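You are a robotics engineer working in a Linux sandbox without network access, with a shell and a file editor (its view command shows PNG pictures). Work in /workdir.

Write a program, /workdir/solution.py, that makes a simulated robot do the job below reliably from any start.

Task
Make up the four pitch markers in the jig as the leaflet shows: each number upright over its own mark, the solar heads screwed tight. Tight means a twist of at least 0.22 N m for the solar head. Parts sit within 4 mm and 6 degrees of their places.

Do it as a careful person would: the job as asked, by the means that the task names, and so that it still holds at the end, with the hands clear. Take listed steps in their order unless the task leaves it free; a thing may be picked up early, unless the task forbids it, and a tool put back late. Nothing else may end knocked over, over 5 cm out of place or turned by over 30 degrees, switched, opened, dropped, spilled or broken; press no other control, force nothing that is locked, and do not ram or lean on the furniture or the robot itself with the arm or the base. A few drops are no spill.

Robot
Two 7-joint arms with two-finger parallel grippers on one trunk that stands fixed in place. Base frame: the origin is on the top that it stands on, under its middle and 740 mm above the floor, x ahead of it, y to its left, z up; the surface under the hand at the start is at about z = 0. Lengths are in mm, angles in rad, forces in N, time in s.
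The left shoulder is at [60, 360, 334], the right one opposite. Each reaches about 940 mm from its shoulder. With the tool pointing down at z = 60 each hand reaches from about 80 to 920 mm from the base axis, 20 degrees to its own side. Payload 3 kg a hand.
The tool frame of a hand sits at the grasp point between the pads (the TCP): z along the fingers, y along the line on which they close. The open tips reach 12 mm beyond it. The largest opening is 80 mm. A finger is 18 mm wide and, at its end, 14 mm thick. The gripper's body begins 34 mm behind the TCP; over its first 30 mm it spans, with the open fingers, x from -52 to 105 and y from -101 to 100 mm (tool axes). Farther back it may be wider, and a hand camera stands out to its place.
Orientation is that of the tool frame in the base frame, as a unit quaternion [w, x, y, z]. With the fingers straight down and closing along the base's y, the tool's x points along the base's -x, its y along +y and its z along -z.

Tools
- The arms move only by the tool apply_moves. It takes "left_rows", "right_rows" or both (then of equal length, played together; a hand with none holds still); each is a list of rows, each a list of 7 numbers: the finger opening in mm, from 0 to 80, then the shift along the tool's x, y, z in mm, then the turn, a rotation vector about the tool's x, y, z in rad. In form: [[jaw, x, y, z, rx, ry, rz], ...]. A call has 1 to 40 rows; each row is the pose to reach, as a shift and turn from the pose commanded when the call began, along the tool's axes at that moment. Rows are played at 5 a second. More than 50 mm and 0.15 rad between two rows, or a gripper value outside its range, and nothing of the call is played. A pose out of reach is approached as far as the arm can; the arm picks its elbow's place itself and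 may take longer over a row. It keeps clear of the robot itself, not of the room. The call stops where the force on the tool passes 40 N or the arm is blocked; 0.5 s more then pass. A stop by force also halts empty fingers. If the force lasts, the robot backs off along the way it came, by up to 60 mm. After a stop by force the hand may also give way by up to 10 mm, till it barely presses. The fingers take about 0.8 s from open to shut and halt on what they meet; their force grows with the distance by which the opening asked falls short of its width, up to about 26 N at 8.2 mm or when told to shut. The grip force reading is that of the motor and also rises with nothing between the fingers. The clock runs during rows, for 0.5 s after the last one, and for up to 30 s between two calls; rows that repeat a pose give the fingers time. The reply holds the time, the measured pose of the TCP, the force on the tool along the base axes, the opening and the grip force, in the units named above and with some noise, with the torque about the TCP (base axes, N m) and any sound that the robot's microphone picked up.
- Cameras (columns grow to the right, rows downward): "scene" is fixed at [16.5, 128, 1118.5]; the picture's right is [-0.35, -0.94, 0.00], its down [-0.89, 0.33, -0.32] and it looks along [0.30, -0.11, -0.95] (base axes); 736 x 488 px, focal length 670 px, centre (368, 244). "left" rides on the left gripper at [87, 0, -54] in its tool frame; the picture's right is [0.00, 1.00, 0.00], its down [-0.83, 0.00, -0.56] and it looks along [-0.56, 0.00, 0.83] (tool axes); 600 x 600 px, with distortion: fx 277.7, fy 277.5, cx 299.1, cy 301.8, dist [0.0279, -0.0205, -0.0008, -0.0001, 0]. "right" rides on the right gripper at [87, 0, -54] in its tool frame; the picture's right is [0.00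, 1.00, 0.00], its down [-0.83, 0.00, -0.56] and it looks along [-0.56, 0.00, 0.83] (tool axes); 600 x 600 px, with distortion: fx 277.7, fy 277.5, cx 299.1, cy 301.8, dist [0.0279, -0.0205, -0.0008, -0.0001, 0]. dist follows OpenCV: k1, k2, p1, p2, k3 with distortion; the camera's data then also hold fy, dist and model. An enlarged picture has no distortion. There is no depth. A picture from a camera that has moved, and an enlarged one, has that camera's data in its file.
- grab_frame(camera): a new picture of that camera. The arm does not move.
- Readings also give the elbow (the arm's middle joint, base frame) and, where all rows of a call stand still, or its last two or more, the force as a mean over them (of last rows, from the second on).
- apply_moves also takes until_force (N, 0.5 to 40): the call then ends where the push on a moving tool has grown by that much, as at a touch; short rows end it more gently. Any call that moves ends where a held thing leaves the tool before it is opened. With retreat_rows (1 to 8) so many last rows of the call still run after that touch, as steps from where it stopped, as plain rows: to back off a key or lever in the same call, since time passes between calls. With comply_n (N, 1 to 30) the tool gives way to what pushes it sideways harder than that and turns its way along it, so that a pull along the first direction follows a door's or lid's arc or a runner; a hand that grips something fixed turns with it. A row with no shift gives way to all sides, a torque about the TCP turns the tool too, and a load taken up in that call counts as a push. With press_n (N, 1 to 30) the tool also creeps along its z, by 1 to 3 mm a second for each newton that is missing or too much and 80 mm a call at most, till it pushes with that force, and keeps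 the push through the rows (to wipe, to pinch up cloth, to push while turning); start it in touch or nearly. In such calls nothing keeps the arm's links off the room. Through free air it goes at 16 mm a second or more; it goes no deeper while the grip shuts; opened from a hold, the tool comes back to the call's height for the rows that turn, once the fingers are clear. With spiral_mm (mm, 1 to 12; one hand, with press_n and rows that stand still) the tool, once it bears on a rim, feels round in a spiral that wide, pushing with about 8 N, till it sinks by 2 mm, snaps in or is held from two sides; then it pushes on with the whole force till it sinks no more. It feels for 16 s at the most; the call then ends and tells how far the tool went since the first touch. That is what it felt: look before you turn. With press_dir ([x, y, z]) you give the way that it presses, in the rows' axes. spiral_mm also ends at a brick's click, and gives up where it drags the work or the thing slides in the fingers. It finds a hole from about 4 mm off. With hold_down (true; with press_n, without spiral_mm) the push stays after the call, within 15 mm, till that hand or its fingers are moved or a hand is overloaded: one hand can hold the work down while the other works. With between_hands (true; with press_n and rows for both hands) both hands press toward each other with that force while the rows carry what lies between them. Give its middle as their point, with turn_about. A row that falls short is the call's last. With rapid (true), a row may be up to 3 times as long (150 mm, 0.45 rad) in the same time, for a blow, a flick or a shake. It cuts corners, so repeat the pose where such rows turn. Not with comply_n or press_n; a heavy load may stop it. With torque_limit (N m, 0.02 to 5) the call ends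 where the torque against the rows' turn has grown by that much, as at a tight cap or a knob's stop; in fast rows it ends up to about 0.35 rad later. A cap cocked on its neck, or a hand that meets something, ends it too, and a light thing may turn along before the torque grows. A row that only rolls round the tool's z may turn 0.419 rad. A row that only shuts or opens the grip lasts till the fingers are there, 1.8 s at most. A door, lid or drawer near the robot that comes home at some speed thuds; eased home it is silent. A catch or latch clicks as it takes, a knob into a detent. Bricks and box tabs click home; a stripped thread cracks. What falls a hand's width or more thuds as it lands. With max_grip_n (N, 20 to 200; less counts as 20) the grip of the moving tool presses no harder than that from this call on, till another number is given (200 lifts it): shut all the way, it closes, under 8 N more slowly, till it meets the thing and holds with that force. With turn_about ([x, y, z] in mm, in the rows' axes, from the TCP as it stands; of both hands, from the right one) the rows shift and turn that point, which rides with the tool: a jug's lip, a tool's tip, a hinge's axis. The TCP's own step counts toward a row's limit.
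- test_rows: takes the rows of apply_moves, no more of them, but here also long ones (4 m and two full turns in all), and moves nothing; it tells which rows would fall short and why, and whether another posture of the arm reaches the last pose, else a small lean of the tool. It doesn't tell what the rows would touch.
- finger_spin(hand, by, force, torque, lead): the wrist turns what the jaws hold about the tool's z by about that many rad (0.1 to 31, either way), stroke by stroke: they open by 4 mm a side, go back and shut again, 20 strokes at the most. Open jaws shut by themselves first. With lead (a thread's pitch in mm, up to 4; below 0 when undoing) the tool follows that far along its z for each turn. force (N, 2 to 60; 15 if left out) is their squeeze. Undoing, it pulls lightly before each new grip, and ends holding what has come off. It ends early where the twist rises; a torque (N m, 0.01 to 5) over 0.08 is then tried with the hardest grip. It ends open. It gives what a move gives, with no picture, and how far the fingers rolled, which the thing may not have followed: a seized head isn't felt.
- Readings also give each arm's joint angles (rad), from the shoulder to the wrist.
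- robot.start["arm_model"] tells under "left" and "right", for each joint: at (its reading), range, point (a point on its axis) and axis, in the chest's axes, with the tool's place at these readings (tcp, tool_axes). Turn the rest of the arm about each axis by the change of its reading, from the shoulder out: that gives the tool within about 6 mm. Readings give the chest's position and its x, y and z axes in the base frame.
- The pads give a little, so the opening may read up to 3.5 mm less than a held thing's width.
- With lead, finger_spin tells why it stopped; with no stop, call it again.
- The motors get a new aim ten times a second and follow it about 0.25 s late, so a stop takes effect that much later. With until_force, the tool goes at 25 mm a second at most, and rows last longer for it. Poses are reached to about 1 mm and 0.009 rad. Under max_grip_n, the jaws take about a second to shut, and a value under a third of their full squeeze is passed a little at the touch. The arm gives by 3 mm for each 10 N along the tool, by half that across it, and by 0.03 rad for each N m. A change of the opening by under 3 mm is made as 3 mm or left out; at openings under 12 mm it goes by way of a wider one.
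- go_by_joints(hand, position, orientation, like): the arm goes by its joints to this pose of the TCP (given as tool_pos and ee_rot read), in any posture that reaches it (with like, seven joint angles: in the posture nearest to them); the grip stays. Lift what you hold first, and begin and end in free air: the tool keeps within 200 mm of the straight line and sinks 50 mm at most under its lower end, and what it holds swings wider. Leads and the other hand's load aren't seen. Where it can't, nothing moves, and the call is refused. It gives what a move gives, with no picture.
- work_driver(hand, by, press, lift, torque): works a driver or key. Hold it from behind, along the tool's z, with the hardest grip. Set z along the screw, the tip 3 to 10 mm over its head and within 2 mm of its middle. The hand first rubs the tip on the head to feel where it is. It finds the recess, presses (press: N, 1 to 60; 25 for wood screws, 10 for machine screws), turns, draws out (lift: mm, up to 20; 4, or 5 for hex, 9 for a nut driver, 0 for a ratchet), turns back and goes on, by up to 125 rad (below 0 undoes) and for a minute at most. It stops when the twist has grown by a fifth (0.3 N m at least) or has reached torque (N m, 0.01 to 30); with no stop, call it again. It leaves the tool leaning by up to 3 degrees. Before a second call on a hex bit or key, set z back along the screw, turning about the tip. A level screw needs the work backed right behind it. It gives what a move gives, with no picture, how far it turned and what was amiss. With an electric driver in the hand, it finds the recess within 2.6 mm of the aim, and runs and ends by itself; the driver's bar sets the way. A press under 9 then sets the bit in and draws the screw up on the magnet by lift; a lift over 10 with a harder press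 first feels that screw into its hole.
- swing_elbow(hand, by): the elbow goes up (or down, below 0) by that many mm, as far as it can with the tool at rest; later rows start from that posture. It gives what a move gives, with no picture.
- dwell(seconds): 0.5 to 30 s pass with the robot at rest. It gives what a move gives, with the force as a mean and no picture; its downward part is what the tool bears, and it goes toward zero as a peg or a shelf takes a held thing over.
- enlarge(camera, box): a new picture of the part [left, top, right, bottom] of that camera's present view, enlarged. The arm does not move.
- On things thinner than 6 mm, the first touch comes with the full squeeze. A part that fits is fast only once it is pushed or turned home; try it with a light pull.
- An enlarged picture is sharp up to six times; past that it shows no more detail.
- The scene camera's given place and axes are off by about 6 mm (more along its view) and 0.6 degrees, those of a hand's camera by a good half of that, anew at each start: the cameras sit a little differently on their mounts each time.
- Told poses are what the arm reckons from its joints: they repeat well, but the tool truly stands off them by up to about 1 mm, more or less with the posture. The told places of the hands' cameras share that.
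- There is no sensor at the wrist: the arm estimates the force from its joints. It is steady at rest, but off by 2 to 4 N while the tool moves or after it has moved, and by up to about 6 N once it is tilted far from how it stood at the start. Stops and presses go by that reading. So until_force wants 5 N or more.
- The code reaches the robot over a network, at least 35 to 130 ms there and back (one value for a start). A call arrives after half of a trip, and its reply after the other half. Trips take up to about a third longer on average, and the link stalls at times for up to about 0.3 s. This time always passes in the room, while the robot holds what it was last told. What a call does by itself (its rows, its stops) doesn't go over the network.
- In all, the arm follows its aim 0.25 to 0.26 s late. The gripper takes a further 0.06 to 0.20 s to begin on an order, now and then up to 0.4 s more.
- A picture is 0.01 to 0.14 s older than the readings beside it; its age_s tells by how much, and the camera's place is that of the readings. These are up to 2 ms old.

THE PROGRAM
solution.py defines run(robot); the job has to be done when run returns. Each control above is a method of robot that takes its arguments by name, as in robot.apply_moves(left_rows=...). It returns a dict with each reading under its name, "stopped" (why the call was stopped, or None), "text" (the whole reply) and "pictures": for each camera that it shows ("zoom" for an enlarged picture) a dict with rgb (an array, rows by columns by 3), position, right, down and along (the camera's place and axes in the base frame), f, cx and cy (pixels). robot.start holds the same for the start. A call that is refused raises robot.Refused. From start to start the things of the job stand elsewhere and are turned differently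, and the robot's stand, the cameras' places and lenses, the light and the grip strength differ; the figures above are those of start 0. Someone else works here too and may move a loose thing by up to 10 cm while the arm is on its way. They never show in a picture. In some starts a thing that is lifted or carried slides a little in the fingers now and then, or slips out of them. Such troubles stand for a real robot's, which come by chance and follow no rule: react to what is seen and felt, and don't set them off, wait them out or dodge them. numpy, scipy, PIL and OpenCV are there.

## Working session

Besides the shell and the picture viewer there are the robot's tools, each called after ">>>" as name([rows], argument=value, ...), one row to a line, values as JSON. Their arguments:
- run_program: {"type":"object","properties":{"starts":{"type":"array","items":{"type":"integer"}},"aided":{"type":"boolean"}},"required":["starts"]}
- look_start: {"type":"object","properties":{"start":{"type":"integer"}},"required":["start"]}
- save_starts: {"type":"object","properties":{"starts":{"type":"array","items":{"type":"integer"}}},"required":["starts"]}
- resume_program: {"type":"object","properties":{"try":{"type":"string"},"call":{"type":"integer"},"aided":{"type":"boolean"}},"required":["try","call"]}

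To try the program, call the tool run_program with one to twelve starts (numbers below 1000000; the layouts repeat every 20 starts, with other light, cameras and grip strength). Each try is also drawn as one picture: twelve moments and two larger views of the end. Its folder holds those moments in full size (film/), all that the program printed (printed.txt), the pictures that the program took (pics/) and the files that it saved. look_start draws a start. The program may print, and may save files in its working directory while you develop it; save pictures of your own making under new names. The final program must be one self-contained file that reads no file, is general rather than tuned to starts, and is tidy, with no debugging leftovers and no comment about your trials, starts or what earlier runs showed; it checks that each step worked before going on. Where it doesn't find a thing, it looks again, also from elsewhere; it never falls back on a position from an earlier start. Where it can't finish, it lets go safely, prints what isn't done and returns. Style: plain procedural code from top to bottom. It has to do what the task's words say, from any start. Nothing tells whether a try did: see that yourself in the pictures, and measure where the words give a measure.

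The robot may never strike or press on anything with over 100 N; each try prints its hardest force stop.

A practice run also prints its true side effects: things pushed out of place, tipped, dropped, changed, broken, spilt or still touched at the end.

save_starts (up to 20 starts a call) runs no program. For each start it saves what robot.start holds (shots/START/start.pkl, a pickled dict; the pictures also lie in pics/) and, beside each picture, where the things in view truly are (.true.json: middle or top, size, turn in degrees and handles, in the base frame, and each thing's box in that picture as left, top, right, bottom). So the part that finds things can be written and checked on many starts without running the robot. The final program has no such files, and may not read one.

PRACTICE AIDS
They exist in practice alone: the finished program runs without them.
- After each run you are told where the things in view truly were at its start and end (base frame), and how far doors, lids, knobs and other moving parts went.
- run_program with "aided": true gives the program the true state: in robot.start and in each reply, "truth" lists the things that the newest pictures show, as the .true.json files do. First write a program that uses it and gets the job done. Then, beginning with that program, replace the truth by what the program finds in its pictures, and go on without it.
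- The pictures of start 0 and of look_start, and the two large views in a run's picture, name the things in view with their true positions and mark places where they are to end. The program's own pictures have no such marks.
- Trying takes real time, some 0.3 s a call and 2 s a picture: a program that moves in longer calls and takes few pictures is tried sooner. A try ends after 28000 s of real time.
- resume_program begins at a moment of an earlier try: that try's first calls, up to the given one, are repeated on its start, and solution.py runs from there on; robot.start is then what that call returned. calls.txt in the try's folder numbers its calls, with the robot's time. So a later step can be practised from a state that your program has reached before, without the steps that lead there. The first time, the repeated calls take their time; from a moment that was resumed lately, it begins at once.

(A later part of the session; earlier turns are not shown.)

View /workdir/v/a.png

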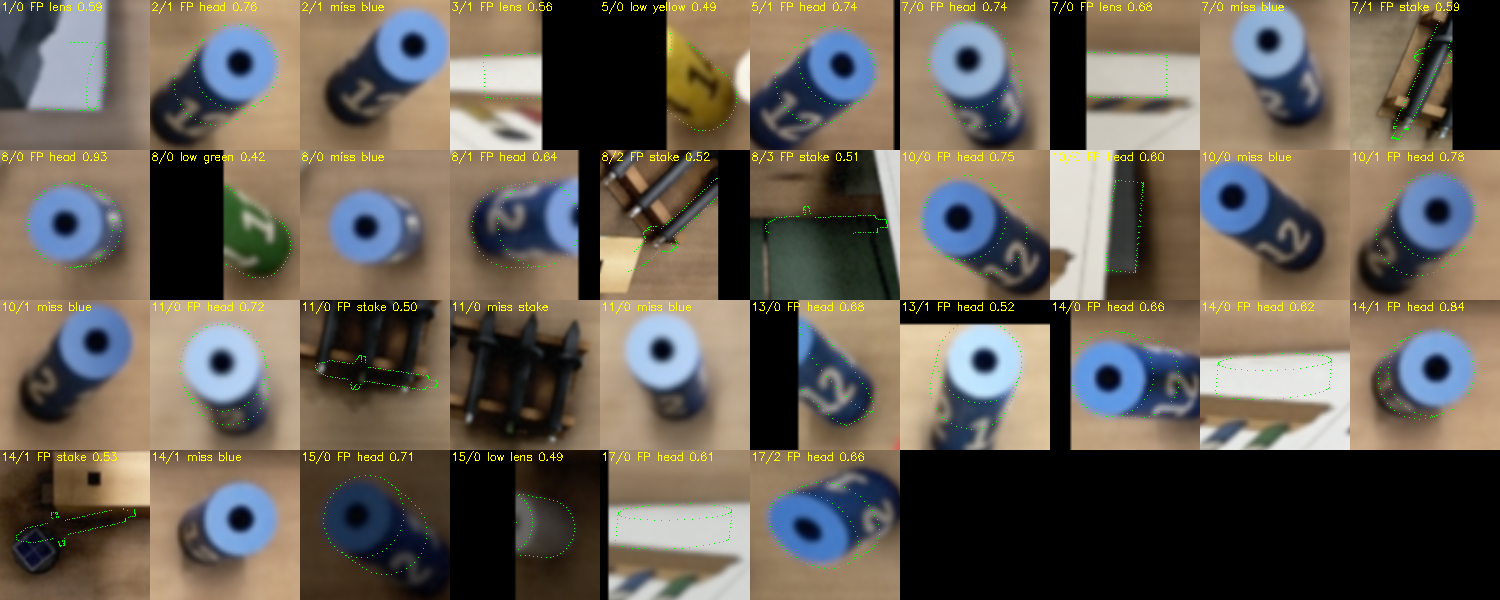

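```bash
cd /workdir && ls -la && wc -l src/* && cat src/1_base.py src/2_pictures.py
```

```text
total 92
drwxr-xr-x  8 agent agent 4096 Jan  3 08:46 .
drwxr-xr-x 22 root  root  4096 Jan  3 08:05 ..
-rw-r--r--  1 agent agent 2335 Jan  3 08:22 ba0.py
-rw-r--r--  1 agent agent  176 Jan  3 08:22 cal0r.npy
-rw-r--r--  1 agent agent 1742 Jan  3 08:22 cam.py
-rw-r--r--  1 agent agent  840 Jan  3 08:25 kin.py
-rw-r--r--  1 agent agent  137 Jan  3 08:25 last.sh
-rw-r--r--  1 agent agent 1599 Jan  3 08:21 lib0.py
-rw-r--r--  1 agent agent  893 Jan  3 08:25 map.py
-rw-r--r--  1 agent agent  826 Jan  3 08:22 mont.py
drwxr-xr-x  2 agent agent 4096 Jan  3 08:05 pics
drwxr-xr-x 21 agent agent 4096 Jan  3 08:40 runs
drwxr-xr-x 22 agent agent 4096 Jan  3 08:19 shots
-rw-r--r--  1 agent agent 3442 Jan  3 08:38 solution.py
drwxr-xr-x  2 agent agent 4096 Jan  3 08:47 src
drwxr-xr-x  3 agent agent 4096 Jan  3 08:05 start0
-rw-r--r--  1 agent agent  827 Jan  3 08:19 stats.py
-rw-r--r--  1 agent agent 1202 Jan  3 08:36 t1.py
-rw-r--r--  1 agent agent 1762 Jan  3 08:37 t2.py
-rw-r--r--  1 agent agent 2526 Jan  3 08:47 t3.py
-rw-r--r--  1 agent agent 1464 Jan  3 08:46 t4.py
drwxr-xr-x  2 agent agent 4096 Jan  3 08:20 v
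   83 src/1_base.py
  128 src/2_pictures.py
  195 src/3_parts.py
   92 src/4_room.py
  498 total
"""Makes up four pitch markers in their jig: stakes, number sleeves, lenses, solar heads.

Lengths are in mm. A pose is a 4 x 4 matrix in the base frame. A part's z axis is its axis of
symmetry and points up once the part is in its marker.
"""
from itertools import permutations, product
from types import SimpleNamespace as Record

import cv2
import numpy as np
from scipy.ndimage import gaussian_filter1d
from scipy.optimize import least_squares
from scipy.spatial.transform import Rotation

HANDS = ("left", "right")
SIDE = {"left": 1, "right": -1}
OTHER = {"left": "right", "right": "left"}
X, Y, Z = np.eye(3)

NUMBER = {"green": "11", "blue": "12", "red": "13", "yellow": "14"}
RADIUS = {"stake": 8, "lens": 19.8, "head": 27, **dict.fromkeys(NUMBER, 21.8)}
HALF = {"stake": 71, "lens": 14, "head": 9, **dict.fromkeys(NUMBER, 25)}
SEAT = {"stake": 23, "lens": 69, "head": 92, **dict.fromkeys(NUMBER, 30)}  # middle over the jig's top
BORE = 9
PANEL = 18
HOLES = (135, 45, -45, -135)
JIG_TOP = 50
CRADLE_HEIGHT = 28
LEAN = Rotation.from_euler("y", 27, degrees=True).as_matrix()  # of the leaflet

world = Record()


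# ---------------------------------------------------------------- geometry

def spin(axis, degrees):
    return cv2.Rodrigues(np.radians(degrees) * np.asarray(axis, float))[0]


def make_pose(position=(0, 0, 0), axes=np.eye(3)):
    pose = np.eye(4)
    pose[:3, :3], pose[:3, 3] = axes, position
    return pose


def tool_pose(position, yaw=0, tilt=0):
    """Fingers down, then tilted so that the camera's side rises, then turned about the vertical."""
    return make_pose(position, spin(Z, yaw) @ spin(Y, 180 + tilt))


def shifted(pose, shift):
    return make_pose(pose[:3, 3] + shift, pose[:3, :3])


def nudged(pose, twist, frame):
    """The pose after a shift and a turn along and about the axes of another frame."""
    return frame @ make_pose(twist[:3], cv2.Rodrigues(twist[3:])[0]) @ np.linalg.inv(frame) @ pose


def to_base(pose, points):
    return np.asarray(points) @ pose[:3, :3].T + pose[:3, 3]


def to_local(pose, points):
    return (np.asarray(points) - pose[:3, 3]) @ pose[:3, :3]


def length(vectors):
    return np.linalg.norm(vectors, axis=-1)


def heading(vector):
    return np.degrees(np.arctan2(vector[1], vector[0]))


def wrapped(degrees, period=360):
    return (degrees + period / 2) % period - period / 2


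def corners(*ranges):
    return np.array(list(product(*ranges)), float)


# ---------------------------------------------------------------- pictures

def make_view(picture, hand, tool, opening):
    """A picture with its camera's calibrated pose, and a mask of what the gripper leaves free."""
    axes = Rotation.from_matrix(np.transpose([picture[k] for k in ("right", "down", "along")]))
    told = make_pose(picture["position"], axes.as_matrix())
    rgb = cv2.GaussianBlur(np.asarray(picture["rgb"], np.float32), (0, 0), 0.8)
    view = Record(hand=hand, rgb=rgb, log=np.log(rgb + 12), told=told,
                  pose=nudged(told, world.mount[hand], told),
                  focal=np.array([picture["f"], picture.get("fy", picture["f"])]),
                  middle=np.array([picture["cx"], picture["cy"]]),
                  dist=picture.get("dist", np.zeros(5)), free=np.ones(rgb.shape[:2], np.float32))
    boxes = [corners((-20, 20), (-100, 100), (-50, -32))]
    for side in (-1, 1):
        pad = corners((-10, 10), side * (opening / 2 + np.array([-1, 15])), (-9, 13))
        root = corners((-12, 12), side * (opening / 2 + np.array([7, 28])), (-38, -22))
        boxes.append(np.vstack([pad, root]))
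    for box in boxes:
        rays = to_local(view.pose, to_base(tool, box))
        pixels = rays[:, :2] / rays[:, 2:] * view.focal + view.middle
        cv2.fillConvexPoly(view.free, cv2.convexHull(pixels.astype(np.int32)), 0)
    return view


def project(view, points, pose=None):
    """Pixels of points in the base frame; far outside the picture for those behind the camera."""
    rays = to_local(view.pose if pose is None else pose, points)
    depth = np.maximum(rays[..., 2], 1)
    x, y = rays[..., 0] / depth, rays[..., 1] / depth
    k1, k2, p1, p2, k3 = view.dist
    r = np.minimum(x * x + y * y, 2.6)
    gain = 1 + r * (k1 + r * (k2 + r * k3)) + np.clip(2 * (p1 * y + p2 * x), -0.05, 0.05)
    return np.stack([x * gain + p2 * r, y * gain + p1 * r], -1) * view.focal + view.middle


def sample(image, pixels):
    """The image's values at a two-dimensional array of pixels; zero outside it."""
    return cv2.remap(image, np.clip(pixels, -99, 9999).astype(np.float32), None, cv2.INTER_LINEAR)


def pixels_per_mm(view, point):
    return view.focal[0] / max(to_local(view.pose, point)[2], 30)


def table_grid(height):
    """Points 2 mm apart on a level plane over the whole table, indexed by x, then y."""
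    x, y = np.meshgrid(np.arange(-100, 860, 2.0), np.arange(-900, 900, 2.0), indexing="ij")
    return np.stack([x, y, np.full_like(x, height)], -1)


def ramp(values, zero, one):
    return np.clip((values - zero) / (one - zero), 0, 1).astype(np.float32)


def match_turned(image, step, size, angles, pattern):
    """Best response, and its angle, of a plan view to a pattern turned by each of the angles.

    pattern(along, across) gives two masks: where the image should be high, and where low.
    """
    span = np.arange(-(size // step), size // step + 1) * step
    offsets = corners(span, span, (0,)).reshape(len(span), len(span), 3)
    responses = []
    for angle in angles:
        high, low = pattern(*(offsets @ spin(Z, angle)).transpose(2, 0, 1)[:2])
        responses.append(cv2.filter2D(image, -1, high / high.sum() - low / low.sum()))
    return np.max(responses, 0), np.array(angles)[np.argmax(responses, 0)]


def peaks(response, least, apart, count):
    found = np.argwhere((response >= cv2.dilate(response, np.ones((apart, apart)))) & (response > least))
    return sorted(map(tuple, found), key=lambda index: -response[index])[:count]


def colour_cast(view):
    """The log colour of a grey thing in this camera, judged from the wooden table."""
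    red, blue = view.log[..., 0] - view.log[..., 1], view.log[..., 2] - view.log[..., 1]
    wood = (red > 0.08) & (red < 0.6) & (blue < -0.1) & (blue > -0.8) & (view.free > 0)
    return np.array([np.median(red[wood]) - 0.34, 0, np.median(blue[wood]) + 0.28], np.float32)


def likeness(view):
    """For each name of a part, and for paper, how well each pixel's colour suits it, from 0 to 1."""
    if not hasattr(view, "likeness"):
        log = view.log - world.cast[view.hand]
        red, blue = log[..., 0] - log[..., 1], log[..., 2] - log[..., 1]
        hue, strength = np.degrees(np.arctan2(blue, red)), np.hypot(red, blue)

        def tinted(middle, width, least):
            return ramp(abs(wrapped(hue - middle)), width + 8, width) * ramp(strength, least, least + 0.12)

        wood = tinted(-42, 14, 0.2) * view.free
        level = log[..., 1]
        usual = (level * wood).sum() / (wood.sum() + 1)
        size = (int(view.focal[0] / 5),) * 2
        over_wood = level - (cv2.blur(level * wood, size) + 0.01 * usual) / (cv2.blur(wood, size) + 0.01)
        grey = ramp(strength, 0.38, 0.24)
        dull = np.maximum(grey, ramp(view.rgb.max(2), 16, 8))
        view.likeness = {
            "green": tinted(-122, 32, 0.15), "blue": tinted(122, 20, 0.15), "red": tinted(0, 17, 0.3),
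            "yellow": tinted(-78, 14, 0.2), "lens": grey * ramp(over_wood, -0.6, -0.1),
            "stake": dull * ramp(over_wood, 0.9, 0.4), "head": np.maximum(dull, tinted(105, 30, 0.1)),
            "panel": tinted(105, 25, 0.2), "wood": wood, "grey": grey, "paper": grey * ramp(level - usual, -0.4, 0)}
    return view.likeness


def edge_normals(view, points, along, inward):
    """Pixels of edge points, their unit normals toward the inner side, and their lengths in pixels."""
    pixels = project(view, points)
    step = project(view, points + along) - pixels
    normals = step[:, ::-1] * (-1, 1) / (length(step)[:, None] + 1e-9)
    normals *= np.sign(((project(view, points + inward) - pixels) * normals).sum(1))[:, None]
    return pixels, normals, length(step)


def find_edges(view, pixels, normals, reach, rising):
    """Offsets along the normals to the clearest edges, and a trust in each.

    Where rising is set, only an edge that is brighter on the inner side counts.
    """
    offsets = np.arange(-reach - 2, reach + 2.01, 0.25)
    lines = pixels[:, None] + offsets[:, None] * normals[:, None]
    slope = 4 * gaussian_filter1d(np.sqrt(sample(view.rgb, lines) + 12), 3, axis=1, order=1)
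    slope = np.where(np.reshape(rising, (-1, 1)), slope.sum(2) / 1.7, length(slope))
    best = (slope * (1 - 0.6 * (offsets / (reach + 2)) ** 2)).argmax(1)
    trust = ramp(slope[np.arange(len(best)), best], 0.08, 0.4) * (sample(view.free, lines).min(1) > 0.99)
    return offsets[best], trust
```

```bash
cd /workdir && cat src/3_parts.py src/4_room.py
```

```text
# ---------------------------------------------------------------- seeing the parts

def edge_rows(points, along, inward, weight=1, rising=0):
    rows = np.zeros((len(points), 11))
    rows[:, :3], rows[:, 3:6], rows[:, 6:9], rows[:, 9], rows[:, 10] = points, along, inward, weight, rising
    return rows


def line_edges(start, end, inward, weight=1, rising=0):
    count = int(length(end - start) / 3) + 1
    step = (end - start) / count
    return edge_rows(start + (np.arange(count)[:, None] + 0.5) * step, step, inward, weight, rising)


def cylinder_edges(eye, radius, low, high, bore=0):
    """The edges of a cylinder about the z axis that show from the eye."""
    angles = np.linspace(0, 2 * np.pi, 48, endpoint=False)
    out = np.stack([np.cos(angles), np.sin(angles), 0 * angles], 1)
    along = np.cross(Z, out) * angles[1]
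    facing = out @ eye > radius
    rows = []
    for z, sign in ((low, -1), (high, 1)):
        if (eye[2] - z) * sign > 0:
            rows.append(edge_rows(out * radius + z * Z, along * radius, -out, np.where(facing, 0.2, 1)))
            if bore and abs(eye[2] - z) > 0.3 * length(eye):
                rows.append(edge_rows(out[::2] * bore + z * Z, along[::2] * 2 * bore, out[::2], 1, 1))
        else:
            rows.append(edge_rows(out * radius + z * Z, along * radius, -sign * Z)[facing])
    if length(eye[:2]) > 1.05 * radius:
        for sign in (-1, 1):
            side = spin(Z, heading(eye) + sign * np.degrees(np.arccos(radius / length(eye[:2]))))[:, 0]
            rows.append(line_edges(side * radius + low * Z, side * radius + high * Z, -side))
    return np.vstack(rows)


def stake_edges(eye):
    """Post, stud, collar and the square, pointed spike."""
    across = np.cross(Z, eye) / length(eye[:2])
    post, stud, collar = (cylinder_edges(eye, *size) for size in ((8, -12, 59), (4, 62, 71), (19, -23, -18)))
    stud[:, 9] *= 0.3
    rows = [post[(post[:, 2] > -12) & (abs(post[:, :3] @ across) > 4.5)], stud[stud[:, 2] > 62],
            collar[abs(collar[:, :3] @ across) > 11]]
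    square = corners((-1, 1), (-1, 1), (0,))
    order = np.argsort(square @ across / (length(eye[:2]) - 7 * square[:, :2] @ eye[:2] / length(eye[:2])))
    for corner, inward in ((square[order[0]], across), (square[order[-1]], -across)):
        rows.append(line_edges(7 * corner - 29 * Z, 7 * corner - 55.5 * Z, inward))
        rows.append(line_edges(7 * corner - 55.5 * Z, 2 * corner - 71 * Z, inward))
    rows.append(line_edges(-2 * across - 71 * Z, 2 * across - 71 * Z, Z))
    return np.vstack(rows)


def panel_edges():
    """The outer edge of the white frame round a head's solar panel."""
    sides = [spin(Z, angle).T for angle in (0, 90, 180, 270)]
    return np.vstack([line_edges(PANEL * (x - 0.9 * y) + 9 * Z, PANEL * (x + 0.9 * y) + 9 * Z, -x, 1, 1)
                      for x, y, _ in sides])


def outline(view, name, pose, panel=False):
    """The edges that a part in this pose shows: their rows, pixels, normals and weights, and the share in sight."""
    eye = to_local(pose, view.pose[:3, 3])
    if name == "stake":
        rows = stake_edges(eye)
    else:
        rows = cylinder_edges(eye, RADIUS[name], -HALF[name], HALF[name], 0 if name == "head" else BORE)
    if panel:
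        rows = np.vstack([rows, panel_edges()])
    points, axes = to_base(pose, rows[:, :3]), pose[:3, :3].T
    pixels, normals, spans = edge_normals(view, points, rows[:, 3:6] @ axes, rows[:, 6:9] @ axes)
    weights = spans * rows[:, 9] / (spans @ rows[:, 9] + 1e-9)
    weights *= (sample(view.free, pixels[None])[0] > 0.99) & ~behind_jig(view.pose[:3, 3], points)
    return rows, pixels, normals, weights


def behind_jig(eye, points):
    rays = (eye - points) / length(eye - points)[:, None]
    steps = to_local(world.jig, points + np.arange(4, 90, 4)[:, None, None] * rays)
    return (abs(steps + 25 * Z) < (30, 180, 24)).all(2).any(0)


def search_pose(view, name, poses, reach, colour=None):
    """Slides each pose's outline over the picture, by up to reach; the best score and its pose."""
    like, wood = likeness(view)[colour or name], likeness(view)["wood"]
    best = (0, poses[0])
    for pose in poses:
        rows, pixels, normals, weights = outline(view, name, pose)
        steps = np.arange(-(reach // 2), reach // 2 + 1) * 2
        shifts = corners(steps, steps, (0,))
        moves = (project(view, pose[:3, 3] + shifts) - project(view, pose[:3, 3]))[:, None]
        scale, places = pixels_per_mm(view, pose[:3, 3]), pixels + moves
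        near, far = normals * max(1.5, 1.8 * scale), normals * max(3, 5 * scale)
        step = sample(view.log, places + near) - sample(view.log, places - near)
        bright = step.mean(2)
        contrast = np.where(rows[:, 10], 2 * bright, np.hypot(bright, 2 * length(step - bright[..., None])))
        inside = sample(like, places + far)
        outside = np.where((rows[:, 9] < 1) | (rows[:, 10] > 0), 1, sample(wood, places - far))
        merits = np.tanh(3 * np.maximum(contrast - 0.05, 0)) * (0.3 + 0.7 * inside) * (0.4 + 0.6 * outside)
        filled = inside @ weights / (weights.sum() + 1e-9)
        scores = merits @ weights / max(weights.sum(), 0.75) * ramp(filled, 0.1, 0.5)
        if scores.max() > best[0]:
            best = (scores.max(), shifted(pose, shifts[scores.argmax()]))
    return best


def refine_pose(views, name, pose, play, frame=None, reach=3, panel=False):
    """Fits a part's edges to the pictures. play bounds the shifts and turns along the frame's axes."""
    frame = make_pose(pose[:3, 3]) if frame is None else frame
    play = np.maximum(play, 1e-6)
    twist = np.zeros(6)
    for span in (reach, reach, reach / 2 + 0.5, 1.5, 1):
        now = nudged(pose, twist, frame)
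        varied = [nudged(pose, twist + step, frame) for step in 1e-4 * np.eye(6)]
        slopes, misses, trusts = [], [], []
        for view in views:
            scale = pixels_per_mm(view, now[:3, 3])
            rows, pixels, normals, weights = outline(view, name, now, panel)
            offsets, trust = find_edges(view, pixels, normals, span * scale, rows[:, 10])
            moved = np.array([project(view, to_base(other, rows[:, :3])) - pixels for other in varied])
            slopes.append((moved * normals).sum(2).T / 1e-4 / scale)
            misses.append(offsets / scale)
            trusts.append(100 * trust * weights * min(scale, 2))
        slopes, misses, trusts = np.vstack(slopes), np.concatenate(misses), np.concatenate(trusts)
        step = np.zeros(6)
        for _ in range(5):
            weighted = slopes.T * trusts / (1 + ((misses - slopes @ step) / (span / 2.5)) ** 2)
            step = np.linalg.solve(weighted @ slopes + np.diag(play ** -2.0), weighted @ misses - twist / play ** 2)
        twist += step
    return nudged(pose, twist, frame)


def resting_poses(name, eye, spot, floor):
    """The ways in which a part may rest, with its middle on the line from the eye to the spot."""
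    def at(height, axes):
        return make_pose(eye + (spot - eye) * (floor + height - eye[2]) / (spot[2] - eye[2]), axes)

    lying = [at(RADIUS[name], spin(Z, angle) @ spin(Y, 90)) for angle in range(0, 180, 12)]
    return [at(HALF[name], np.eye(3))], lying


def find_round_parts(view, name):
    grid = table_grid(1.3 * HALF[name])[::2, ::2]
    like = sample(likeness(view)[name] * view.free, project(view, grid))
    response = cv2.GaussianBlur(like, (0, 0), 3.5) - cv2.GaussianBlur(like, (0, 0), 9)
    parts = []
    for index in peaks(response * on_table(view, grid), 0.12, 7, 12):
        standing, lying = resting_poses(name, view.pose[:3, 3], grid[index], 0)
        score, pose = search_pose(view, name, standing, 18)
        if score < 0.8:
            other, laid = search_pose(view, name, lying, 14)
            if other > max(score + 0.05, 0.6):
                score, pose = other, laid
        if score > 0.4:
            pose = refine_pose([view], name, pose, (9, 9, 0, 0, 0, 0.2))
            parts.append(Record(name=name, pose=pose, score=search_pose(view, name, [pose], 0)[0]))
    return parts


def find_stakes(view):
    grid = table_grid(CRADLE_HEIGHT)[::2, ::2]
    like = sample(likeness(view)["stake"] * view.free, project(view, grid))
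    response, angles = match_turned(like, 4, 76, range(0, 180, 6), lambda along, across: (
        ramp(abs(across), 9, 5) * (abs(along) < 66), ramp(abs(abs(across) - 20), 8, 4) * (abs(along) < 66)))
    parts = []
    for index in peaks(response * on_table(view, grid), 0.35, 9, 10):
        angle = angles[index]
        poses = [make_pose(grid[index], spin(Z, angle + turn + end) @ spin(Y, 90))
                 for turn in (-3, 0, 3) for end in (0, 180)]
        score, pose = search_pose(view, "stake", poses, 18)
        if score > 0.4:
            pose = refine_pose([view], "stake", pose, (9, 9, 0, 0, 0, 0.2))
            parts.append(Record(name="stake", pose=pose, score=search_pose(view, "stake", [pose], 0)[0]))
    return parts


def find_parts(view):
    """The loose parts that a picture shows."""
    found = [part for name in HALF for part in (find_stakes(view) if name == "stake" else find_round_parts(view, name))]
    parts = []
    for part in sorted(found, key=lambda part: -part.score):
        if part.score > 0.4 and all(length((part.pose - other.pose)[:2, 3]) > 30 for other in parts):
            parts.append(part)
    return parts


def on_table(view, points):
    """Which points lie over the table and show neither against the leaflet nor at a foot of the robot."""
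    x, y, _ = np.moveaxis(to_local(world.jig, points), -1, 0)
    clear = np.ones_like(view.free)
    sheet = to_base(world.leaflet, corners((0,), np.linspace(-210, 210, 9), np.linspace(0, 297, 9)) @ LEAN.T)
    cv2.fillConvexPoly(clear, cv2.convexHull(project(view, sheet).astype(np.int32)), 0)
    clear = (sample(clear, project(view, points)) > 0) | (to_local(world.leaflet, points)[..., 0] < -12)
    feet = length(np.stack([points[..., 0] - 40, abs(points[..., 1]) - 360], -1)) < 110
    return (x < 435) & (abs(y) < 630) & clear & ~feet & (length(points[..., :2]) > 75)


# ---------------------------------------------------------------- seeing the jig and the leaflet

def find_jig(views):
    """The jig's rough pose, from its row of four dark holes in light wood; None if they don't show."""
    grid = table_grid(JIG_TOP)
    frame = np.pad(np.zeros((13, 13), np.uint8), 1, constant_values=1)
    holes = np.zeros(grid.shape[:2], np.float32)
    for view in views:
        red, _, blue = cv2.split(sample(view.log - world.cast[view.hand], project(view, grid)))
        hole = ramp(cv2.erode(cv2.blur(red, (3, 3)), frame) - cv2.blur(red, (5, 5)), 0.1, 0.8)
        hole *= ramp(cv2.erode(cv2.blur(red - blue, (3, 3)), frame), 0.12, 0.25)
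        holes = np.maximum(holes, cv2.GaussianBlur(cv2.dilate(hole, np.ones((5, 5))), (0, 0), 2))
    best = (0.35, None)
    for angle in range(-30, 31):
        axes = spin(Z, angle)
        row = [np.roll(holes, np.round(axes[:2, 1] * y / 2).astype(int), (0, 1)) for y in HOLES]
        score = 0.8 * np.min(row, 0) + 0.2 * np.mean(row, 0)
        if score.max() > best[0]:
            best = (score.max(), make_pose(grid.reshape(-1, 3)[score.argmax()], axes))
    return best[1]


def jig_edges():
    rows = []
    for x, y, _ in (spin(Z, angle).T for angle in (0, 90, 180, 270)):
        rows += [line_edges(hole * Y + 7.5 * x - 6 * y, hole * Y + 7.5 * x + 6 * y, x, 1, 1) for hole in HOLES]
        rows.append(line_edges((x - 0.9 * y) * (30, 180, 0), (x + 0.9 * y) * (30, 180, 0), -x, 0.3)[::5])
    return np.vstack(rows)


def calibrate(views):
    """Fits one hand camera's mounting error and the jig's pose together; gives both and the misfit in pixels."""
    rows = jig_edges()
    holes = rows[:, 10] > 0
    play = np.array([30, 30, 0.5, 1e-3, 1e-3, 0.2, 5, 5, 8, 0.01, 0.01, 0.01])
    guess = np.zeros(12)
    for reach in (8, 4, 2, 1.5):
        jig, seen = nudged(world.jig, guess[:6], world.jig), []
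        for view in views:
            view.pose = nudged(view.told, guess[6:], view.told)
            pixels, normals, _ = edge_normals(view, to_base(jig, rows[:, :3]), rows[:, 3:6] @ jig[:3, :3].T,
                                              rows[:, 6:9] @ jig[:3, :3].T)
            if reach == 8:
                moves = corners(range(-24, 25), range(-24, 25))[:, None]
                places, depth, red = pixels[holes] + moves, 3 * normals[holes], view.log[..., 0]
                rise = np.tanh(sample(red, places + depth) - sample(red, places - depth))
                pixels = pixels + moves[rise.sum(1).argmax()]
            offsets, trust = find_edges(view, pixels, normals, reach, holes)
            seen.append((view, pixels + offsets[:, None] * normals, normals, trust * (holes if reach > 2 else rows[:, 9])))

        def misses(values):
            points = to_base(nudged(world.jig, values[:6], world.jig), rows[:, :3])
            errors = [(((project(view, points, nudged(view.told, values[6:], view.told)) - found) * normals).sum(1)
                       * trust)[trust > 0.2] for view, found, normals, trust in seen]
            return np.concatenate(errors + [0.5 * values / play])

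        fit = least_squares(misses, guess, x_scale=play, loss="soft_l1", f_scale=reach / 6, max_nfev=25)
        guess = fit.x
    for view in views:
        view.pose = nudged(view.told, guess[6:], view.told)
    return guess[6:], nudged(world.jig, guess[:6], world.jig), np.percentile(abs(fit.fun), 75)


def plan_view(views, colour, grid):
    """The mean likeness to a colour at each point of a grid, over the pictures that show it."""
    total, count = 0, 1e-3
    for view in views:
        pixels = project(view, grid)
        total = total + sample(likeness(view)[colour] * view.free, pixels)
        count = count + sample(view.free, pixels)
    return total / count


def find_leaflet(views):
    """The pose of the middle of the leaflet's foot; None if it doesn't show."""
    grid = table_grid(0)[::2, ::2]
    response, angles = match_turned(plan_view(views, "paper", grid), 4, 250, range(-16, 17), lambda x, y: (
        ramp(abs(x - 10), 12, 8) * (abs(y) < 210), ramp(abs(x + 10), 12, 8) * (abs(y) < 210)))
    x, y, _ = np.moveaxis(to_local(world.jig, grid), -1, 0)
    for index in peaks(response * (x > 60) * (x < 400) * (abs(y) < 400), 0.4, 9, 1):
        return make_pose(grid[index], spin(Z, angles[index]))
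    return None


def read_marks(views):
    """The colours of the marks on the jig's front, hole by hole."""
    fronts = [view for view in views if to_local(world.jig, view.pose[:3, 3])[0] < -90]
    patches = to_base(world.jig, [corners((-30,), range(y - 24, y + 25, 3), range(-38, -11, 3)) for y in HOLES])
    share = {colour: plan_view(fronts, colour, patches).mean(1) for colour in NUMBER}
    return max(permutations(NUMBER), key=lambda order: sum(share[colour][k] for k, colour in enumerate(order)))
```

```bash
cd /workdir && cat lib0.py kin.py t3.py mont.py last.sh; cat solution.py | tail -60
```

```text
import numpy as np, cv2, pickle
from scipy.spatial.transform import Rotation as Rot
S={}
def note(r):
    if 'left_tool_pos' in r: S['r']=r
    if 'truth' in r: S['truth']=r['truth']
    if r.get('stopped'): print('STOPPED',r['stopped'])
    return r
def pose(h):
    r=S['r'];q=r[h+'_ee_rot']; return np.array(r[h+'_tool_pos']),Rot.from_quat([q[1],q[2],q[3],q[0]]).as_matrix()
JAW={'left':80,'right':80}
def move(h,p,R=None,jaw=None,step=45,**kw):
    if jaw is not None: JAW[h]=jaw
    p0,R0=pose(h)
    if R is None: R=R0
    d=R0.T@(np.array(p)-p0); w=Rot.from_matrix(R0.T@R).as_rotvec()
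    n=int(max(np.linalg.norm(d)/step,np.linalg.norm(w)/0.14))+1
    rows=[[JAW[h],*(d*k/n),*(w*k/n)] for k in range(1,n+1)]
    if not kw: rows.append(rows[-1])
    return note(S['robot'].apply_moves(**{h+'_rows':[[float(x) for x in q] for q in rows]},**kw))
def grip(h,jaw,n=1,**kw):
    JAW[h]=jaw
    return note(S['robot'].apply_moves(**{h+'_rows':[[jaw,0,0,0,0,0,0]]*n},**kw))
D=np.diag([-1.,1,-1])
def ori(yaw=0,tilt=0):
    return Rot.from_euler('z',yaw,degrees=True).as_matrix()@Rot.from_euler('y',tilt,degrees=True).as_matrix()@D
def pic(h,box=None):
    r=note(S['robot'].grab_frame(camera=h) if box is None else S['robot'].enlarge(camera=h,box=box))
    return r['pictures'][h if box is None else 'zoom']
def brief(h,tag=''):
    r=S['r']; print(tag,r['time_s'],r[h+'_tool_pos'],r[h+'_ee_rot'],'F',r[h+'_wrist_force'],'T',r[h+'_torque'],'w',r[h+'_gripper_width'],r[h+'_grip_force'], {k:v for k,v in r.items() if not k.startswith(('left','right','chest','time','text','truth','pictures')) and v})
def forward(model,q):
    R,t=np.eye(3),np.array([0,0,334.]);pts=[];axes=[]
    for a,p,d in zip(np.array(model['axis']),np.array(model['point']),np.array(q)-model['at']):
        pts.append(R@p+t);axes.append(R@a)
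        S_=cv2.Rodrigues(a/np.linalg.norm(a)*d)[0]
        t=t+R@(p-S_@p);R=R@S_
    return R@model['tcp']+t,R@np.array(model['tool_axes']).T,np.array(pts),np.array(axes)
def inverse(model,p,R,q0,free=(0,1,3,4,5,6)):
    q=np.array(q0,float);lo,hi=np.array(model['range']).T;free=list(free)
    for i in range(60):
        p1,R1,pts,ax=forward(model,q)
        e=np.r_[(p-p1)/300,cv2.Rodrigues(R@R1.T)[0].ravel()]
        if abs(e).max()<1e-3: return q
        J=np.r_[np.cross(ax,p1-pts).T/300,ax.T][:,free]
        d=np.linalg.solve(J.T@J+1e-3*np.eye(len(free)),J.T@e);q[free]+=d*min(1,0.4/abs(d).max());q=np.clip(q,lo,hi)
import pickle,time,sys
exec(''.join(open(f'src/{f}.py').read() for f in ('1_base','2_pictures','3_parts','4_room')))
from mont import mont
JIG={1:(374,-20),2:(374,80),3:(374,180),5:(374,-20),7:(274,-70),8:(374,80),10:(374,80),11:(374,80),13:(324,30),14:(374,-220),15:(374,-20),17:(374,-220)}
def nm(t): return t['name'].split()[0] if 'sleeve' in t['name'] else t['name'].split()[-1]
def crop(v,p,name,pose,txt):
    im=(255*(v.rgb[...,::-1]/255)**0.7).astype(np.uint8);u=project(v,p);r=int(pixels_per_mm(v,p)*(90 if name=='stake' else 50));k=75/r
    im=cv2.warpAffine(im,np.array([[k,0,75-k*u[0]],[0,k,75-k*u[1]]]),(150,150))
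    if pose is not None:
        _,px,_,w=outline(v,name,pose)
        for q in px[w>0]: cv2.circle(im,tuple(((q-u)*k+75).round().astype(int)),0,(0,255,0))
    cv2.putText(im,txt,(1,10),0,0.36,(0,255,255));return im
def mk(c,h,w=80):
    cam=make_pose(c['position'],np.transpose([c[x] for x in('right','down','along')]));tool=cam@np.linalg.inv(make_pose((87,0,-54),np.transpose([[0,1,0],[-.827,0,-.562],[-.562,0,.827]])))
    return make_view(c,h,tool,w)
if __name__=='__main__':
  bad=[];sc={}
  for n in JIG:
    D=pickle.load(open(f'runs/007_start{n}/survey.pkl','rb'));world.jig=make_pose((*JIG[n],50));world.mount={h:np.zeros(6) for h in HANDS};world.cast={}
    V=[mk(c,h) for h,c,T in D];world.cast={v.hand:colour_cast(v) for v in V[:2]};world.leaflet=find_leaflet(V);j=find_jig(V[:2])
    print(n,None if j is None else j[:2,3],world.leaflet[:2,3]-JIG[n],round(heading(world.leaflet[:3,0])),end='; ')
    for k,(h,c,T) in enumerate(D):
        v=V[k]
        t0=time.time();P=find_parts(v);dt=time.time()-t0
        for p in P:
            m=[t for t in T if nm(t)==p.name and length(t['centre']-p.pose[:3,3])<17]
            ok=m and (p.name=='stake' and p.pose[0,2]>0 or p.pose[2,2]>0.9)
            sc.setdefault((p.name,bool(ok)),[]).append(p.score)
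            if (not ok and p.score>0.5) or (ok and p.score<0.55): bad.append(crop(v,p.pose[:3,3],p.name,p.pose,f'{n}/{k} {"low" if ok else "FP"} {p.name} {p.score:.2f}'))
        for t in T:
            if nm(t) in HALF and not any(p.name==nm(t) and length(t['centre']-p.pose[:3,3])<17 for p in P):
                u=project(v,np.array(t['centre']))
                if (u>45).all() and (u<[555,370]).all(): bad.append(crop(v,np.array(t['centre']),nm(t),None,f'{n}/{k} miss {nm(t)}'))
  print(dt,len(bad))
  for k in sorted(sc): print(k,len(sc[k]),np.percentile(sc[k],[0,5,50,95,100]).round(2))
  cv2.imwrite('v/a.png',mont(bad[:60],10))
import sys,cv2,numpy as np
def mont(ims,cols,size=None,labels=None):
    ims=[cv2.imread(i) if isinstance(i,str) else i.copy() for i in ims]
    if size: ims=[cv2.resize(i,(size,int(size*i.shape[0]/i.shape[1])),interpolation=cv2.INTER_AREA) for i in ims]
    H=max(i.shape[0] for i in ims);W=max(i.shape[1] for i in ims)
    rows=-(-len(ims)//cols); out=np.zeros((rows*H,cols*W,3),np.uint8)
    for k,i in enumerate(ims):
        if i.ndim==2: i=cv2.cvtColor(i,cv2.COLOR_GRAY2BGR)
        if labels: cv2.putText(i,str(labels[k]),(3,14),0,0.45,(0,255,255),1)
        out[k//cols*H:k//cols*H+i.shape[0],k%cols*W:k%cols*W+i.shape[1]]=i
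    return out
if __name__=='__main__':
    cols,size=int(sys.argv[1]),int(sys.argv[2]); f=sys.argv[3:]
    cv2.imwrite('/workdir/v/a.png',mont(f,cols,size,[x.split('/')[-1][:-4] for x in f]))
d=$(ls -d runs/* | tail -1); cut -c1-${1:-250} $d/printed.txt | head -${2:-80}; python3 mont.py 6 250 $(ls $d/pics/*.png | grep -v 000_)
S={}
def note(r):
    if 'left_tool_pos' in r: S['r']=r
    if 'truth' in r: S['truth']=r['truth']
    if r.get('stopped'): print('STOP',end=' ')
    return r
def pose(h):
    r=S['r'];q=r[h+'_ee_rot']; return np.array(r[h+'_tool_pos']),Rot.from_quat([q[1],q[2],q[3],q[0]]).as_matrix()
JAW={'left':80,'right':80}
def move(h,p,R=None,jaw=None,step=45,**kw):
    if jaw is not None: JAW[h]=jaw
    p0,R0=pose(h)
    if R is None: R=R0
    d=R0.T@(np.array(p)-p0); w=Rot.from_matrix(R0.T@R).as_rotvec()
    n=int(max(np.linalg.norm(d)/step,np.linalg.norm(w)/0.14))+1
    rows=[[JAW[h],*(d*k/n),*(w*k/n)] for k in range(1,n+1)]
    if not kw: rows.append(rows[-1])
    return note(S['robot'].apply_moves(**{h+'_rows':[[float(x) for x in q] for q in rows]},**kw))
def grip(h,jaw,n=1,**kw):
    JAW[h]=jaw
    return note(S['robot'].apply_moves(**{h+'_rows':[[jaw,0,0,0,0,0,0]]*n},**kw))
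D=np.diag([-1.,1,-1])
def ori(yaw=0,tilt=0):
    return Rot.from_euler('z',yaw,degrees=True).as_matrix()@Rot.from_euler('y',tilt,degrees=True).as_matrix()@D
def pic(h,box=None):
    r=note(S['robot'].grab_frame(camera=h) if box is None else S['robot'].enlarge(camera=h,box=box))
    return r['pictures'][h if box is None else 'zoom']
def brief(h,tag=''):
    r=S['r']; print(tag,r['time_s'],r[h+'_tool_pos'],r[h+'_ee_rot'],'F',r[h+'_wrist_force'],'T',r[h+'_torque'],'w',r[h+'_gripper_width'],r[h+'_grip_force'], {k:v for k,v in r.items() if not k.startswith(('left','right','chest','time','text','truth','pictures')) and v})
def forward(model,q):
    R,t=np.eye(3),np.array([0,0,334.]);pts=[];axes=[]
    for a,p,d in zip(np.array(model['axis']),np.array(model['point']),np.array(q)-model['at']):
        pts.append(R@p+t);axes.append(R@a)
        S_=cv2.Rodrigues(a/np.linalg.norm(a)*d)[0]
        t=t+R@(p-S_@p);R=R@S_
    return R@model['tcp']+t,R@np.array(model['tool_axes']).T,np.array(pts),np.array(axes)
def inverse(model,p,R,q0,free=(0,1,3,4,5,6)):
    q=np.array(q0,float);lo,hi=np.array(model['range']).T;free=list(free)
    for i in range(60):
        p1,R1,pts,ax=forward(model,q)
        e=np.r_[(p-p1)/300,cv2.Rodrigues(R@R1.T)[0].ravel()]
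        if abs(e).max()<1e-3: return q
        J=np.r_[np.cross(ax,p1-pts).T/300,ax.T][:,free]
        d=np.linalg.solve(J.T@J+1e-3*np.eye(len(free)),J.T@e);q[free]+=d*min(1,0.4/abs(d).max());q=np.clip(q,lo,hi)
def tr(name,near):
    t=[t for t in S['truth'] if name in t['name']]
    t=min(t,key=lambda t:np.linalg.norm(np.array(t['centre'])-near));return t['centre'],t['yaw'],t['tilt']
def run(robot):
    S['robot']=robot; note(robot.start); JAW['right']=0
    pic('right');R=ori(0);hole=np.array([374.3,25.7,0])
    head=pose('right')[0][2]<180
    z0,z1,name=(166,140,'head') if head else (198,165,'blue')
    for off in ([0,0],[1.5,0],[0,1.5],[2.5,0],[0,-2.5],[-3.5,0],[0,3.5],[5,0]):
        move('right',hole+[*off,z0],R);move('right',hole+[*off,z0],R);a=tr(name,[374,25,142])
        r=move('right',hole+[*off,z1],R,step=3,until_force=8)
        print(off,a,r['right_tool_pos'],r['right_wrist_force'],tr(name,[374,25,142]),tr('stake',[374,25,70]))
        move('right',[*pose('right')[0][:2],z0],R,step=8)
    if head:
        move('right',hole+[0,0,250],R)
        move('right',[374,-50,300],ori(90,-80)); move('left',[374,150,350],ori(-90,-50),jaw=80);pic('left',[200,130,400,330]);print(tr(name,[374,25,300]))
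```

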